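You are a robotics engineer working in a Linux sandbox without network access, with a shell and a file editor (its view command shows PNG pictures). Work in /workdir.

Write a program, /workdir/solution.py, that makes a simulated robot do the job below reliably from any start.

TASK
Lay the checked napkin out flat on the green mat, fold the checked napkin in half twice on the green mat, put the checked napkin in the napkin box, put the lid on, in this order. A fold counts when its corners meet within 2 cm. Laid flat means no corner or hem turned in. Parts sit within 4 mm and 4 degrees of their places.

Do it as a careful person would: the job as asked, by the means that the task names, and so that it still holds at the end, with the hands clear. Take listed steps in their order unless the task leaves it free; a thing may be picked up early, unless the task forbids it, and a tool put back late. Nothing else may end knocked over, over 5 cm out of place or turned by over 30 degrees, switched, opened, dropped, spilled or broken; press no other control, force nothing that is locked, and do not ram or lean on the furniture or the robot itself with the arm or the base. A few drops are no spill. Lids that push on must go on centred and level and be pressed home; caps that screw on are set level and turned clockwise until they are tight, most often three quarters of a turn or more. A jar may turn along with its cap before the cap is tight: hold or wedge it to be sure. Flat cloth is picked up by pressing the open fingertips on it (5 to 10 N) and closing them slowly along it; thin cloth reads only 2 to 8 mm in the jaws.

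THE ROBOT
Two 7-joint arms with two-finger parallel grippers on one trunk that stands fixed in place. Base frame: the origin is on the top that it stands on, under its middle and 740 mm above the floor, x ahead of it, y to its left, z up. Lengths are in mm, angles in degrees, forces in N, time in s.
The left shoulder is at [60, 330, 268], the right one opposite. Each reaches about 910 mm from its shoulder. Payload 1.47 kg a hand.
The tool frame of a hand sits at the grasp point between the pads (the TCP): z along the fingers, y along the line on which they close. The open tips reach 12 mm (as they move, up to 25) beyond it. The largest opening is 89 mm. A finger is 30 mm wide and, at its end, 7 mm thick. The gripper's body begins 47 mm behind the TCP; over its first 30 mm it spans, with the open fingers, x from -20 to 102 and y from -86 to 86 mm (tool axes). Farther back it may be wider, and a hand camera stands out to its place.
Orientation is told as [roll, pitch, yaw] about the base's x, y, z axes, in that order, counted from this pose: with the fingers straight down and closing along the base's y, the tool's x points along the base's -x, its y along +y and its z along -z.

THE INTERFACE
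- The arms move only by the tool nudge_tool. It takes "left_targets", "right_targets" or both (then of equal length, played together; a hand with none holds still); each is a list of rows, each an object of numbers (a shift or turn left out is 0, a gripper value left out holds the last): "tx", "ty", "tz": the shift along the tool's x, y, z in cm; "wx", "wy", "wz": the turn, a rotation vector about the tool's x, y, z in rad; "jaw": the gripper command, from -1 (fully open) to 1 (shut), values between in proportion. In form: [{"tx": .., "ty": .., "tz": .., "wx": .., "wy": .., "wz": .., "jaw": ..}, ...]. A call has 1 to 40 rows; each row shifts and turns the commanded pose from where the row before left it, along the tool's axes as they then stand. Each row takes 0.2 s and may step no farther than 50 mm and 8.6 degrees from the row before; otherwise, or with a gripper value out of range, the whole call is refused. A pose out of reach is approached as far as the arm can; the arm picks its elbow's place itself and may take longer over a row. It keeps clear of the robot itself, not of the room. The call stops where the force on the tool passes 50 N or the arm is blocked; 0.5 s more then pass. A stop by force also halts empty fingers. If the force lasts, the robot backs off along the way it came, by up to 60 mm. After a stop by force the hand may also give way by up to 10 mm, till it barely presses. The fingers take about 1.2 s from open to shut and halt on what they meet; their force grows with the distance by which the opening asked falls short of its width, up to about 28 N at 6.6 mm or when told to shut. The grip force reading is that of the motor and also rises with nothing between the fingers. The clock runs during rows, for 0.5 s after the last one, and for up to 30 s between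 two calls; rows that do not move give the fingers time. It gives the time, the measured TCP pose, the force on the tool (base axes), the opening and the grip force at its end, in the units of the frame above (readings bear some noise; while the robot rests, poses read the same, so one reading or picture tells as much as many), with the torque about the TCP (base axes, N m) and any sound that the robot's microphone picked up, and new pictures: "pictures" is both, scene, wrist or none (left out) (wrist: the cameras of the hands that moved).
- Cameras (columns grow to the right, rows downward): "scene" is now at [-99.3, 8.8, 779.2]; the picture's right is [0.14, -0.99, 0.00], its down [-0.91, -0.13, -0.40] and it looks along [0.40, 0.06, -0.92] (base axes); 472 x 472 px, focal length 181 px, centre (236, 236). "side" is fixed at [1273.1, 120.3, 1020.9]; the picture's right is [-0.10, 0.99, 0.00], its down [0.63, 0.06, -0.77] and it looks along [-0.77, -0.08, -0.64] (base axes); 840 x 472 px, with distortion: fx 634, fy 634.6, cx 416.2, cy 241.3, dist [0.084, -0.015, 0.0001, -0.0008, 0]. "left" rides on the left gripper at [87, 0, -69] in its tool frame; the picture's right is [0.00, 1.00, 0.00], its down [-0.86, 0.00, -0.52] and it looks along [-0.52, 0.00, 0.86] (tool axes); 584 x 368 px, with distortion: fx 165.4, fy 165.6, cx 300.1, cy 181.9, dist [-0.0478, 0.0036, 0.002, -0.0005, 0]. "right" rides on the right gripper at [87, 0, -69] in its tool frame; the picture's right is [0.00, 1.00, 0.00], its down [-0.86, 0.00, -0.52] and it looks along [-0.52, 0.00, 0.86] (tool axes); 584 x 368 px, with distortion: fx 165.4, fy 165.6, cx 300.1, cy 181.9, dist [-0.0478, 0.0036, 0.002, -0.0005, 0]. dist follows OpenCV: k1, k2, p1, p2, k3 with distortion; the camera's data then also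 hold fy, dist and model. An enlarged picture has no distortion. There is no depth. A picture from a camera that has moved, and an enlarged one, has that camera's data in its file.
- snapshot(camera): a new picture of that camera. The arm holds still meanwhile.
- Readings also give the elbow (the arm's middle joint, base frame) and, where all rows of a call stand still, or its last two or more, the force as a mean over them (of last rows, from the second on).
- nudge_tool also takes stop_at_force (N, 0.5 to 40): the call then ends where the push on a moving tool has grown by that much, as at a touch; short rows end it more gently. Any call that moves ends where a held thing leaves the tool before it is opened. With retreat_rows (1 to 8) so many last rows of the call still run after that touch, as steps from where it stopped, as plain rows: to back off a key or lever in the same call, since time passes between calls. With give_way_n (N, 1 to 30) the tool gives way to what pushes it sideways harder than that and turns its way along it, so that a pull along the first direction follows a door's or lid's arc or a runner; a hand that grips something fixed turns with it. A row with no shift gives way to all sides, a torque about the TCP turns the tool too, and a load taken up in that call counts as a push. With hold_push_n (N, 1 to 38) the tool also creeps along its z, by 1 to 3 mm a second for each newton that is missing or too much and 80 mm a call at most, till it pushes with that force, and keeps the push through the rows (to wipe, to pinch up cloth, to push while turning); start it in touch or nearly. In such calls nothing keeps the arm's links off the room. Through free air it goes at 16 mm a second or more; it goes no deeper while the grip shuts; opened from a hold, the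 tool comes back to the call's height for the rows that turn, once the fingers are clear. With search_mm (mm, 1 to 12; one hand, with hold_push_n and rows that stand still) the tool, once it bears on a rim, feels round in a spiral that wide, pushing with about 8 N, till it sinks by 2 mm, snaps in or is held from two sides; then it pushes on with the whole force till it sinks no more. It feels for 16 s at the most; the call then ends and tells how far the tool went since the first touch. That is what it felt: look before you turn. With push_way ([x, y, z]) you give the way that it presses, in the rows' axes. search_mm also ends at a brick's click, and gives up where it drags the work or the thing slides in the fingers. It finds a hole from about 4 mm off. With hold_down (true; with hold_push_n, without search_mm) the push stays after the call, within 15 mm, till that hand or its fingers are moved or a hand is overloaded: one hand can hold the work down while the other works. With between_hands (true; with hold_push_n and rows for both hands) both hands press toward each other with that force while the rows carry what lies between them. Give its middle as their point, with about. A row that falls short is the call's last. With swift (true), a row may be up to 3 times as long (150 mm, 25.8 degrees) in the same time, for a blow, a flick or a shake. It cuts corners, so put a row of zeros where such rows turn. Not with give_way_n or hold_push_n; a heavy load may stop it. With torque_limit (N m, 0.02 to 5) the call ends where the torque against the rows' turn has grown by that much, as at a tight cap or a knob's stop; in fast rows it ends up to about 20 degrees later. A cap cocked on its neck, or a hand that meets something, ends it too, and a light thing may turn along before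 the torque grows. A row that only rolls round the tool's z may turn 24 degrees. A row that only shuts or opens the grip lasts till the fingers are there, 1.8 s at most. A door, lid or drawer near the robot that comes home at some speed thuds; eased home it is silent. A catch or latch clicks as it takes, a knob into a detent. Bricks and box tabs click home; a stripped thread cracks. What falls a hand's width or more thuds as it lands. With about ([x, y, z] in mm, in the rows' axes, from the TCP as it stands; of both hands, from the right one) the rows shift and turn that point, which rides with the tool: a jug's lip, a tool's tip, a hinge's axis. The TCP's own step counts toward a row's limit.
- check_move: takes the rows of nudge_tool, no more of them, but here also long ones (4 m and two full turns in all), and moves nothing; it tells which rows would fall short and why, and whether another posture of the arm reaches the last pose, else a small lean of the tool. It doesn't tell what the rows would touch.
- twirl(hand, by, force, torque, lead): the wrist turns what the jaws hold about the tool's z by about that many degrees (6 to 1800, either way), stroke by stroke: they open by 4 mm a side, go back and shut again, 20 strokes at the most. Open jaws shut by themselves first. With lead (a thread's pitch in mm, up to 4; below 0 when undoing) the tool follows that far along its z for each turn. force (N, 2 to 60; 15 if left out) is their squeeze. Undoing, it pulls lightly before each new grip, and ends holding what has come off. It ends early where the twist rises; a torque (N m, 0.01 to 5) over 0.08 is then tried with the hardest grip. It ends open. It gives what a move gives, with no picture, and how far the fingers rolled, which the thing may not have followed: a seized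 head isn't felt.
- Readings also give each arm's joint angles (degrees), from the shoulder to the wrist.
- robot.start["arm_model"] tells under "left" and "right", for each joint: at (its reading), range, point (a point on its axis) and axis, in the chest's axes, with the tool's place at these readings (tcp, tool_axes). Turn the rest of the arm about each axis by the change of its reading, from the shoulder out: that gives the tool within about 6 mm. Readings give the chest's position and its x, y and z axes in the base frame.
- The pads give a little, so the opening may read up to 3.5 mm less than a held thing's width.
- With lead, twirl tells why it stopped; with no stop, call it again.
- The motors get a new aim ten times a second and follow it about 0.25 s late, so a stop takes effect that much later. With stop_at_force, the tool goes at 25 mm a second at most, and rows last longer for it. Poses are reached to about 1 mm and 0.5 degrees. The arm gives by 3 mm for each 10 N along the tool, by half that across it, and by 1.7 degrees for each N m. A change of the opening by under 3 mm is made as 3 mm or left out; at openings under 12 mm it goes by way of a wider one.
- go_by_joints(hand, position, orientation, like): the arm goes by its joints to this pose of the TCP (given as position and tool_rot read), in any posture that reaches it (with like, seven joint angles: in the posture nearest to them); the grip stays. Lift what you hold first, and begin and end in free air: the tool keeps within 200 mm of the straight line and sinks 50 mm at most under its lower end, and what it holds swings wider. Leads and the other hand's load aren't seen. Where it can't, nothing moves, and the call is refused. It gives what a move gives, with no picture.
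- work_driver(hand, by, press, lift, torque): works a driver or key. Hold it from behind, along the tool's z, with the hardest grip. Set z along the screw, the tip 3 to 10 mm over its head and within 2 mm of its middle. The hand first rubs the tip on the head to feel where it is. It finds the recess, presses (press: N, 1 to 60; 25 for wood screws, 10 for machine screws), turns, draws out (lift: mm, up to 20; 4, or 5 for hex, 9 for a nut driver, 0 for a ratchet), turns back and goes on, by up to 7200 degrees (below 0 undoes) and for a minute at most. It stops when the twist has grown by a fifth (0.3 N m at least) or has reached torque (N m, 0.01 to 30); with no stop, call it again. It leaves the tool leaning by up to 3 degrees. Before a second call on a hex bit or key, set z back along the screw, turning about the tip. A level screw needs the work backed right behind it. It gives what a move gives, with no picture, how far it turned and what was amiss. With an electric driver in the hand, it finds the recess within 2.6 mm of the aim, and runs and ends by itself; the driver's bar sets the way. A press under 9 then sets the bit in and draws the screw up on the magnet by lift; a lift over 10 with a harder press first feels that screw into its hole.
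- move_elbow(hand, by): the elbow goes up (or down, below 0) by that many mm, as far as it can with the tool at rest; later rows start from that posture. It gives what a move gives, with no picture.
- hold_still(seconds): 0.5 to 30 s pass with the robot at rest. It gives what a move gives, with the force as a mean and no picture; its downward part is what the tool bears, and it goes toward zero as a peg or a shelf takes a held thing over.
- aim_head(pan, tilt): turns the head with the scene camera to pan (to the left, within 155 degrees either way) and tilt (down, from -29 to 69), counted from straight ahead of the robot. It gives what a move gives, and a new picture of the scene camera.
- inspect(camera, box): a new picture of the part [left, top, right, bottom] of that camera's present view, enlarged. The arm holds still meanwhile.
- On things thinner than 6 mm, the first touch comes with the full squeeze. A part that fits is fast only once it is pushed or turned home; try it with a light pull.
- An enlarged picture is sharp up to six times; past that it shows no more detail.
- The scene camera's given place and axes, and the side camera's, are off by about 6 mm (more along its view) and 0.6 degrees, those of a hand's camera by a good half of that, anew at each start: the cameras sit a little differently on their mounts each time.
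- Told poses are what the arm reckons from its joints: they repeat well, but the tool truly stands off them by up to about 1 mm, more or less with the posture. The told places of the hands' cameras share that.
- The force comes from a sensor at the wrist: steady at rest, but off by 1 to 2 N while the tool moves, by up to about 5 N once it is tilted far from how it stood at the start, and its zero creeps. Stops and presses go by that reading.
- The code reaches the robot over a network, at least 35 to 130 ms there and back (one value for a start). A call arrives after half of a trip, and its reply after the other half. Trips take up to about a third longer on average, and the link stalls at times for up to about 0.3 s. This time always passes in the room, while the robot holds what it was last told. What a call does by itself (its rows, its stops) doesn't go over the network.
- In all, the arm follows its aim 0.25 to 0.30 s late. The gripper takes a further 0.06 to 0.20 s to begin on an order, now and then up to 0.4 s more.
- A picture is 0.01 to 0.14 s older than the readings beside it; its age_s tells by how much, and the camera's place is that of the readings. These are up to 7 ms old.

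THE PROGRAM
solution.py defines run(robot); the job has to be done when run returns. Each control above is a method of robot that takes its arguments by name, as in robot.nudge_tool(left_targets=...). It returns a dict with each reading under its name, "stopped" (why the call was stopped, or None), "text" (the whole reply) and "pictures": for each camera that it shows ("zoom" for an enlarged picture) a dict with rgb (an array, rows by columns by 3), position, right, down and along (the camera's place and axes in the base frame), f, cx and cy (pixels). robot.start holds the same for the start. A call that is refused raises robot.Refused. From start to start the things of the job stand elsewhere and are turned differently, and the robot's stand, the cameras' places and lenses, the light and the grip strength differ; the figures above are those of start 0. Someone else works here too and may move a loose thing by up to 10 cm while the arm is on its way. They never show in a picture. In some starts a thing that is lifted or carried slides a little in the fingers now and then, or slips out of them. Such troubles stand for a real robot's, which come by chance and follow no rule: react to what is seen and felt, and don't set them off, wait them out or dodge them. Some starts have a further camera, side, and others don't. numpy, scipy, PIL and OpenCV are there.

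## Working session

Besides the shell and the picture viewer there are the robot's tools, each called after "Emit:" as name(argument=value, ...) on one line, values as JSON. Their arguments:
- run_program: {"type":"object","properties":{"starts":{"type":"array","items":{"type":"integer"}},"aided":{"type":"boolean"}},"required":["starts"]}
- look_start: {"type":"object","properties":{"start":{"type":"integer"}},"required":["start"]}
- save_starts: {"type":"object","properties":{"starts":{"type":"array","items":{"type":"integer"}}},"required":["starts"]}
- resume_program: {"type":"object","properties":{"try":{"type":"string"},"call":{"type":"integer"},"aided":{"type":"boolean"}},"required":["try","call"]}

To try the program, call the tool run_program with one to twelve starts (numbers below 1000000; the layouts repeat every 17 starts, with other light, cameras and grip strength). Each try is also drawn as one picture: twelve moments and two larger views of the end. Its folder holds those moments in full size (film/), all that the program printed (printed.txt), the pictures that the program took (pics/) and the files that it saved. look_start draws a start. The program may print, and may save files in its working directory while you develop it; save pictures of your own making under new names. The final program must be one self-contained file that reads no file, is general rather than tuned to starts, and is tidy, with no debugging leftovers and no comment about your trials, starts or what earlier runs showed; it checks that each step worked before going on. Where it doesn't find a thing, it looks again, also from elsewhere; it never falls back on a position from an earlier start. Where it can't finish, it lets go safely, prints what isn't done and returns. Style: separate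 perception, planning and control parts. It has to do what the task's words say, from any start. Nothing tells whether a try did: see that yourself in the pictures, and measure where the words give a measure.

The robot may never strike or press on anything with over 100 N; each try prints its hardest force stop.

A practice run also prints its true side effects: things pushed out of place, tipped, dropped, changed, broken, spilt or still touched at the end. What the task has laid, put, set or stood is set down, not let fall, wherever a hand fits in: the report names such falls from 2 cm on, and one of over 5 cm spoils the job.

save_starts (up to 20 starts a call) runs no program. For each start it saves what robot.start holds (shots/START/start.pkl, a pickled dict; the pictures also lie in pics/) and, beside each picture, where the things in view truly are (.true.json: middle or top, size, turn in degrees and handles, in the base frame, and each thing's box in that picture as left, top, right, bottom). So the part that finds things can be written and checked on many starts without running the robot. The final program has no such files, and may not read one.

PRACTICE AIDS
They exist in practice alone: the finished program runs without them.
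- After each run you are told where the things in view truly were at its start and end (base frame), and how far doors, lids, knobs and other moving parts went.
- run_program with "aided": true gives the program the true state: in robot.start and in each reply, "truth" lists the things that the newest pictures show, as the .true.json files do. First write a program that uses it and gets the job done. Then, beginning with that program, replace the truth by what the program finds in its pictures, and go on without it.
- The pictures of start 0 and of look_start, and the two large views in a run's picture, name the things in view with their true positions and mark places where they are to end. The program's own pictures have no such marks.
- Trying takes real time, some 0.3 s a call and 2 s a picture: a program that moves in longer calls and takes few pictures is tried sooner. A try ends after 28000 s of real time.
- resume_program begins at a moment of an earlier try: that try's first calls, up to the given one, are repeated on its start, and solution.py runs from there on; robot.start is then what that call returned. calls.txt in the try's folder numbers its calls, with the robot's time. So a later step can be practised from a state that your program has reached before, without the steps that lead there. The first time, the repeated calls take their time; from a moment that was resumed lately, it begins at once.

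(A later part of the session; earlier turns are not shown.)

```bash
cd /workdir; cat > dev/rel.sh <<'EOF'
#!/bin/bash
cd /workdir; r=$1; shift; for s in "$@"; do echo "=== $s"; sed -n '/STAGE flat/,$p' runs/${r}_start$s/log.txt | grep -E "NOTE (REL|RESULT|SETB|plan|FOLD|PACK|INFO)" | grep -vE "${SKIP:-zzzz}" | sed 's/  NOTE //; s/, /,/g; s/REL //' | cut -c1-150; done
EOF
chmod +x dev/rel.sh; SKIP="is_folded|FOLD|REL landed|PACK" dev/rel.sh 039 1 2 3 4 5 7 8 10 11 13 14 16
```

```text
=== 1
plan middle w319 lr t89 c-90 -235
before [[-158,-156,3],[-152,156,3],[149,-148,18],[149,152,1]]
pinched [[-143,-158,2],[-138,155,3],[134,-152,17],[136,155,1]]
hang [[235,-158,31],[233,152,37],[259,-146,40],[240,157,41]]
end [[156,-158,7],[153,151,4],[153,-147,19],[151,156,5]]
RESULT [5,17,298,303,309,314] top 19.0
plan middle w158 rl t0 c180 -235
before [[-156,72,5],[-151,74,4],[147,74,19],[158,77,7]]
tent [[-140,54,6],[-135,56,5],[134,54,19],[146,57,7]]
INFO straddle [4.0]
pinched [[-114,71,1],[-110,71,1],[102,69,20],[115,75,7]]
hang [[230,79,50],[230,76,47],[281,73,67],[258,85,47]]
end [[120,75,15],[135,81,8],[125,82,32],[140,91,18]]
RESULT [15,18,19,22,26,26] top 32.0
plan hem w162 lr t-7 c180 -235
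before [[108,64,15],[114,70,32],[124,68,8],[130,78,18]]
INFO scoop {'left': np.float64(1.1820783474398588),'right': np.float64(-0.6379216525601414)} [9.7,3.6]
pinched [[113,69,14],[119,76,32],[128,76,6],[134,84,19]]
hang [[232,63,34],[252,77,57],[228,25,5],[254,23,1]]
end [[153,58,14],[135,79,22],[171,26,2],[190,24,4]]
RESULT [19,29,39,51,67,80] top 28.0
=== 2
SETBACK approach the left hand fell short of its aim
SETBACK approach the left hand fell short of its aim
plan middle w318 rl t1 c-90 -235
before [[-152,-163,1],[-153,146,7],[156,-153,6],[152,156,6]]
pinched [[-140,-164,1],[-141,147,7],[140,-156,7],[140,154,6]]
hang [[242,-144,40],[235,147,33],[243,-158,36],[251,149,34]]
end [[142,-150,6],[154,151,1],[154,-158,10],[154,152,8]]
RESULT [7,15,301,302,309,310] top 10.0
plan middle w164 rl t0 c0 -235
before [[-156,-75,10],[-148,-63,6],[153,-74,1],[154,-74,8]]
tent [[-149,-49,9],[-140,-38,6],[147,-51,1],[146,-50,9]]
INFO straddle [2.0]
pinched [[-112,-78,6],[-132,-47,11],[152,-39,1],[145,-42,10]]
hang [[233,-79,52],[194,26,10],[267,21,1],[259,-50,23]]
end [[138,-79,4],[158,24,8],[209,48,1],[166,-50,4]]
RESULT [40,57,75,105,107,146] top 31.0
=== 3
plan middle w318 lr t-90 c90 -235
before [[-150,-158,1],[-150,144,11],[155,-156,1],[151,161,1]]
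pinched [[-136,-162,1],[-138,147,12],[142,-157,1],[137,161,1]]
hang [[228,-158,37],[226,153,36],[229,-157,35],[234,160,41]]
end [[155,-159,9],[156,153,1],[157,-158,10],[154,159,2]]
RESULT [2,6,311,312,317,318] top 13.0
plan middle w161 lr t-1 c180 -235
before [[-158,-75,10],[-159,-73,9],[153,-77,1],[159,-75,2]]
tent [[-148,-50,10],[-150,-50,10],[143,-55,1],[149,-52,2]]
INFO straddle [3.2]
pinched [[-116,-71,10],[-128,-65,9],[118,-71,1],[115,-73,1]]
hang [[219,-79,53],[217,-68,34],[231,-70,37],[240,-77,48]]
end [[137,-80,1],[155,-71,1],[155,-71,3],[143,-73,1]]
RESULT [2,9,12,12,20,20] top 27.0
INFO packing kite
plan hem w308 l t2 c135 -125
before [[170,-1,1],[177,9,3],[177,9,1],[171,-10,1]]
INFO scoop {'left': np.float64(0.2941920317407778)} [3.2]
pinched [[172,0,1],[178,10,3],[178,10,1],[172,-10,1]]
hang [[148,-1,33],[156,10,28],[151,5,24],[140,-14,31]]
end [[104,0,6],[110,28,18],[114,24,11],[110,3,5]]
RESULT [7,9,22,26,28,31] top 32.0
=== 4
plan middle w320 lr t88 c-90 -235
before [[-155,-152,10],[-147,158,3],[153,-164,1],[150,142,10]]
pinched [[-141,-157,9],[-137,160,3],[138,-165,1],[135,141,10]]
hang [[232,-159,34],[231,158,39],[239,-165,38],[242,143,37]]
end [[157,-156,1],[132,159,10],[155,-162,1],[151,144,11]]
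RESULT [6,24,300,306,316,322] top 16.0
plan middle w156 rl t1 c180 -235
before [[-161,50,10],[-147,69,11],[159,78,1],[153,80,1]]
tent [[-151,30,9],[-140,50,11],[148,52,2],[146,58,1]]
INFO straddle [10.6]
INFO straddle [10.3]
INFO straddle [2.7]
pinched [[-118,63,13],[-97,73,13],[116,74,1],[114,76,1]]
hang [[240,59,44],[230,64,68],[275,85,57],[252,71,47]]
end [[140,78,1],[101,82,1],[136,89,2],[137,89,1]]
RESULT [1,11,12,36,37,39] top 17.0
INFO packing middle
plan hem w158 l t-6 c180 -30
before [[126,63,1],[124,75,1],[123,75,2],[88,72,1]]
INFO scoop {'left': np.float64(0.9320783474398553)} [3.4]
pinched [[127,74,1],[125,86,1],[111,91,5],[89,80,1]]
hang [[34,26,30],[35,33,31],[14,59,63],[2,28,49]]
end [[-1,51,12],[-3,56,8],[-33,87,5],[-14,58,5]]
RESULT [7,12,16,35,43,49] top 24.0
=== 5
plan middle w313 lr t3 c-90 -235
before [[-155,-156,1],[-159,151,1],[158,-152,1],[145,158,2]]
pinched [[-143,-154,1],[-142,153,1],[142,-156,1],[137,154,2]]
hang [[233,-153,33],[237,149,30],[233,-153,32],[248,154,37]]
end [[156,-156,1],[157,157,4],[158,-157,1],[153,155,8]]
RESULT [2,6,311,312,313,314] top 13.0
plan middle w161 rl t1 c0 -235
before [[-157,-79,1],[-156,-77,1],[157,-75,4],[155,-71,8]]
tent [[-146,-52,1],[-145,-51,1],[148,-51,4],[146,-48,8]]
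INFO straddle [3.2]
pinched [[-113,-78,1],[-117,-73,1],[123,-66,9],[111,-69,6]]
hang [[235,-86,53],[233,-74,38],[253,-73,40],[255,-79,57]]
end [[136,-88,6],[157,-72,1],[153,-75,12],[139,-77,8]]
RESULT [12,12,15,20,22,27] top 28.0
plan hem w157 rl t6 c0 -235
before [[122,-79,6],[123,-68,8],[137,-64,12],[141,-61,1]]
INFO scoop {'right': np.float64(0.5320783474398567),'left': np.float64(1.1720783474398573)} [2.9,9.0]
pinched [[128,-78,6],[127,-67,8],[142,-64,12],[146,-61,2]]
hang [[234,-69,32],[254,-63,49],[231,-11,1],[213,-11,1]]
end [[160,-62,6],[143,-62,7],[187,1,14],[192,11,3]]
RESULT [16,17,69,77,80,88] top 29.0
=== 7
plan middle w311 lr t2 c-90 -235
before [[-159,-153,1],[-147,151,1],[156,-156,1],[159,151,10]]
pinched [[-143,-159,1],[-137,148,1],[141,-155,1],[145,151,10]]
hang [[237,-153,31],[234,145,38],[240,-154,34],[239,149,31]]
end [[157,-160,11],[155,152,7],[158,-157,10],[161,151,9]]
RESULT [3,6,308,309,311,312] top 14.0
plan middle w164 rl t1 c180 -235
before [[-157,72,7],[-156,78,9],[155,78,11],[152,79,10]]
tent [[-148,50,7],[-148,55,8],[148,54,9],[145,52,8]]
INFO straddle [2.9]
pinched [[-120,68,10],[-113,78,8],[121,71,12],[112,73,4]]
hang [[231,76,38],[221,88,54],[250,78,39],[239,80,54]]
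end [[149,81,1],[137,90,1],[149,84,17],[137,84,6]]
RESULT [8,13,15,16,16,21] top 17.0
INFO packing kite
plan hem w308 l t-3 c-135 -125
before [[180,13,1],[181,-2,1],[183,0,17],[175,9,6]]
INFO scoop {'left': np.float64(1.0441920317407778)} [2.3]
pinched [[177,11,1],[177,-4,1],[178,-2,18],[172,7,7]]
hang [[73,50,30],[84,31,21],[103,-11,27],[105,3,37]]
end [[80,58,5],[100,35,5],[100,-30,14],[100,-17,5]]
RESULT [16,31,52,65,78,91] top 24.0
=== 8
plan middle w318 lr t88 c-90 -235
before [[-154,-155,1],[-155,157,3],[155,-154,1],[148,154,1]]
pinched [[-140,-157,1],[-142,158,3],[140,-156,1],[137,159,1]]
hang [[236,-157,32],[226,156,37],[236,-155,34],[234,159,41]]
end [[158,-156,3],[153,159,1],[157,-155,4],[151,160,1]]
RESULT [2,2,314,315,315,316] top 15.0
plan middle w160 rl t-0 c180 -235
before [[-156,74,1],[-155,76,1],[159,78,4],[160,79,3]]
tent [[-146,56,2],[-147,59,1],[143,54,4],[149,56,4]]
INFO straddle [3.1]
pinched [[-115,78,1],[-126,75,1],[115,73,5],[129,72,5]]
hang [[216,76,51],[232,77,36],[252,82,56],[254,79,36]]
end [[136,79,8],[156,71,1],[141,74,6],[158,74,4]]
RESULT [5,7,16,17,23,23] top 22.0
plan hem w162 lr t-5 c180 -235
before [[122,64,6],[118,69,8],[137,59,1],[139,62,4]]
INFO scoop {'left': np.float64(0.7920783474398583),'right': np.float64(-0.527921652560142)} [3.1,2.3]
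pinched [[125,65,6],[120,70,7],[140,60,1],[141,63,5]]
hang [[246,63,48],[240,68,44],[243,67,32],[248,62,31]]
end [[145,66,7],[144,73,7],[158,67,5],[160,65,6]]
RESULT [3,7,13,15,15,18] top 18.0
INFO packing middle
plan hem w162 l t1 c-179 -30
before [[127,73,7],[141,67,5],[143,65,6],[128,66,7]]
INFO scoop {'left': np.float64(0.20207834743985842)} [2.3]
pinched [[132,71,7],[146,65,5],[147,62,6],[132,63,7]]
hang [[8,50,43],[22,53,32],[45,60,33],[56,32,48]]
end [[-13,74,10],[0,71,11],[0,68,17],[-11,50,9]]
RESULT [7,13,16,23,24,24] top 24.0
=== 10
plan middle w310 lr t90 c-90 -235
before [[-151,-156,2],[-140,136,1],[129,-123,21],[149,163,2]]
pinched [[-136,-161,2],[-131,144,1],[114,-124,20],[134,163,3]]
hang [[222,-154,36],[232,131,61],[255,-134,49],[218,156,47]]
end [[152,-153,1],[122,149,5],[140,-130,30],[148,166,2]]
RESULT [31,39,281,297,304,319] top 30.0
plan middle w153 rl t-2 c180 -235
before [[-139,47,5],[-155,74,2],[141,56,30],[164,67,1]]
tent [[-137,44,5],[-144,66,2],[128,32,28],[157,45,1]]
INFO straddle [2.8]
pinched [[-122,59,1],[-111,84,1],[105,48,27],[132,63,1]]
hang [[224,64,36],[220,88,58],[265,59,66],[232,74,29]]
end [[146,64,1],[106,82,9],[130,58,32],[155,71,1]]
RESULT [11,35,41,42,45,51] top 32.0
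=== 11
plan middle w312 lr t89 c-90 -235
before [[-150,-158,1],[-150,146,9],[152,-148,1],[140,156,11]]
pinched [[-139,-163,1],[-138,147,9],[138,-149,1],[127,156,10]]
hang [[238,-161,37],[222,145,37],[237,-147,46],[247,158,46]]
end [[151,-161,5],[155,150,1],[155,-149,3],[145,157,11]]
RESULT [13,16,299,306,311,318] top 21.0
plan middle w161 rl t-2 c180 -235
before [[-149,71,11],[-142,81,1],[169,64,5],[157,69,3]]
tent [[-141,51,12],[-136,65,1],[162,45,6],[149,46,4]]
INFO straddle [3.3]
pinched [[-105,75,11],[-101,85,1],[144,58,5],[115,65,1]]
hang [[225,74,57],[241,66,53],[250,56,20],[240,62,53]]
end [[124,88,5],[136,72,16],[172,66,5],[139,75,9]]
RESULT [8,20,23,34,38,53] top 22.0
=== 13
plan middle w316 lr t86 c-90 -235
before [[-136,-133,1],[-103,155,1],[148,-157,2],[136,141,1]]
pinched [[-122,-134,1],[-96,156,1],[140,-158,1],[137,151,1]]
hang [[238,-137,56],[237,159,39],[243,-157,35],[234,148,44]]
end [[125,-134,2],[151,159,1],[157,-154,11],[153,153,1]]
RESULT [6,39,288,294,307,313] top 20.0
plan middle w159 rl t1 c180 -235
before [[-159,70,1],[-153,72,1],[134,49,2],[154,81,11]]
tent [[-150,49,1],[-144,51,2],[123,25,1],[145,54,13]]
INFO straddle [2.8]
pinched [[-140,55,4],[-119,63,1],[95,42,3],[111,79,1]]
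hang [[207,52,24],[208,68,57],[248,45,67],[246,84,55]]
end [[162,68,1],[113,67,2],[120,46,8],[136,82,3]]
RESULT [23,27,30,40,48,49] top 27.0
=== 14
plan middle w317 lr t89 c-90 -235
before [[-155,-151,10],[-148,155,5],[149,-159,6],[157,156,1]]
pinched [[-140,-156,10],[-137,159,7],[136,-158,6],[141,157,1]]
hang [[220,-160,38],[232,154,37],[250,-155,40],[234,156,37]]
end [[155,-160,1],[154,157,1],[154,-156,10],[156,159,1]]
RESULT [3,10,313,315,317,319] top 18.0
plan middle w162 rl t-1 c180 -235
before [[-155,75,1],[-157,77,1],[158,71,10],[162,72,1]]
tent [[-144,60,1],[-144,60,2],[144,52,12],[152,56,1]]
INFO straddle [3.1]
pinched [[-120,78,1],[-111,83,1],[118,69,9],[133,70,1]]
hang [[236,76,33],[240,81,49],[274,74,57],[240,81,33]]
end [[153,82,1],[128,93,2],[138,85,12],[154,89,1]]
RESULT [7,16,19,20,26,27] top 24.0
INFO packing middle
plan hem w164 l t-9 c-180 -30
before [[143,68,1],[127,66,12],[118,76,2],[141,61,1]]
INFO scoop {'left': np.float64(1.3820783474398581)} [2.9]
pinched [[147,65,1],[127,65,13],[123,74,2],[145,60,1]]
hang [[15,42,35],[22,53,58],[-3,37,40],[8,38,39]]
end [[-4,64,6],[-27,70,14],[-9,45,6],[-8,62,5]]
RESULT [5,17,19,22,25,32] top 29.0
=== 16
plan middle w295 lr t-1 c-94 -235
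before [[-152,-164,7],[-154,134,1],[133,-102,1],[146,152,1]]
pinched [[-141,-163,6],[-143,145,1],[119,-102,1],[139,154,4]]
hang [[215,-159,36],[237,143,34],[231,-128,36],[243,151,38]]
end [[151,-164,1],[148,150,9],[157,-153,1],[148,156,10]]
RESULT [6,12,303,309,314,320] top 19.0
plan middle w161 rl t1 c-0 -235
before [[-154,-72,1],[-165,-65,1],[149,-76,9],[155,-76,10]]
tent [[-139,-55,1],[-149,-47,1],[133,-58,11],[138,-58,12]]
INFO straddle [3.2]
pinched [[-98,-79,1],[-112,-73,1],[104,-75,12],[106,-77,13]]
hang [[241,-81,66],[238,-76,45],[250,-77,57],[264,-87,61]]
end [[121,-89,3],[141,-86,2],[124,-79,19],[133,-85,20]]
RESULT [11,19,20,20,21,25] top 20.0
plan hem w162 rl t7 c-0 -235
before [[110,-78,3],[111,-68,19],[121,-73,20],[129,-73,2]]
INFO scoop {'right': np.float64(-0.147921652560143),'left': np.float64(0.8820783474398581)} [3.6,10.4]
pinched [[112,-84,3],[114,-75,18],[124,-80,20],[131,-81,2]]
hang [[244,-85,61],[255,-86,60],[260,-86,58],[247,-85,47]]
end [[126,-88,2],[136,-84,13],[137,-85,15],[143,-87,1]]
RESULT [2,14,15,15,17,17] top 17.0
INFO packing middle
plan hem w164 l t4 c-1 -30
before [[127,-77,1],[110,-79,2],[121,-75,15],[120,-74,13]]
INFO scoop {'left': np.float64(-0.48792165256014286)} [2.8]
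pinched [[134,-77,2],[118,-79,2],[121,-78,8],[127,-75,14]]
hang [[35,-55,37],[29,-59,45],[23,-69,68],[43,-57,42]]
end [[-6,-72,6],[-13,-70,6],[-40,-93,11],[-14,-69,20]]
RESULT [7,14,16,36,37,40] top 30.0
```

```bash
cd /workdir; F=""; for s in 8 3 14 2; do d=runs/039_start$s; t=$(ls $d/peek*tent*); n=$(ls $d/peek_* | grep -A2 tent | tail -1); l=$(ls $d/peek_* | grep -A4 tent | tail -1); F="$F $t $n $l"; done; echo $F; python3 - $F <<'EOF'
import sys,cv2,numpy as np
ims=[cv2.imread(f) for f in sys.argv[1:]]; print(ims[0].shape)
H,W=ims[0].shape[:2]
ims=[cv2.resize(i[int(H*.25):int(H*.95),int(W*.15):int(W*.85)],(640,438)) for i in ims]
cv2.imwrite('/workdir/v/m.png',np.vstack([np.hstack(ims[k:k+3]) for k in range(0,12,3)]))
EOF
```

```text
runs/039_start8/peek_0167_tent_l.png runs/039_start8/peek_0173_pinched_l.png runs/039_start8/peek_0178_landed_l.png runs/039_start3/peek_0214_tent_r.png runs/039_start3/peek_0220_pinched_r.png runs/039_start3/peek_0225_landed_r.png runs/039_start14/peek_0157_tent_l.png runs/039_start14/peek_0163_pinched_l.png runs/039_start14/peek_0168_landed_l.png runs/039_start2/peek_0171_tent_l.png runs/039_start2/peek_0177_pinched_l.png runs/039_start2/peek_0182_landed_l.png
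(372, 584, 3)
```

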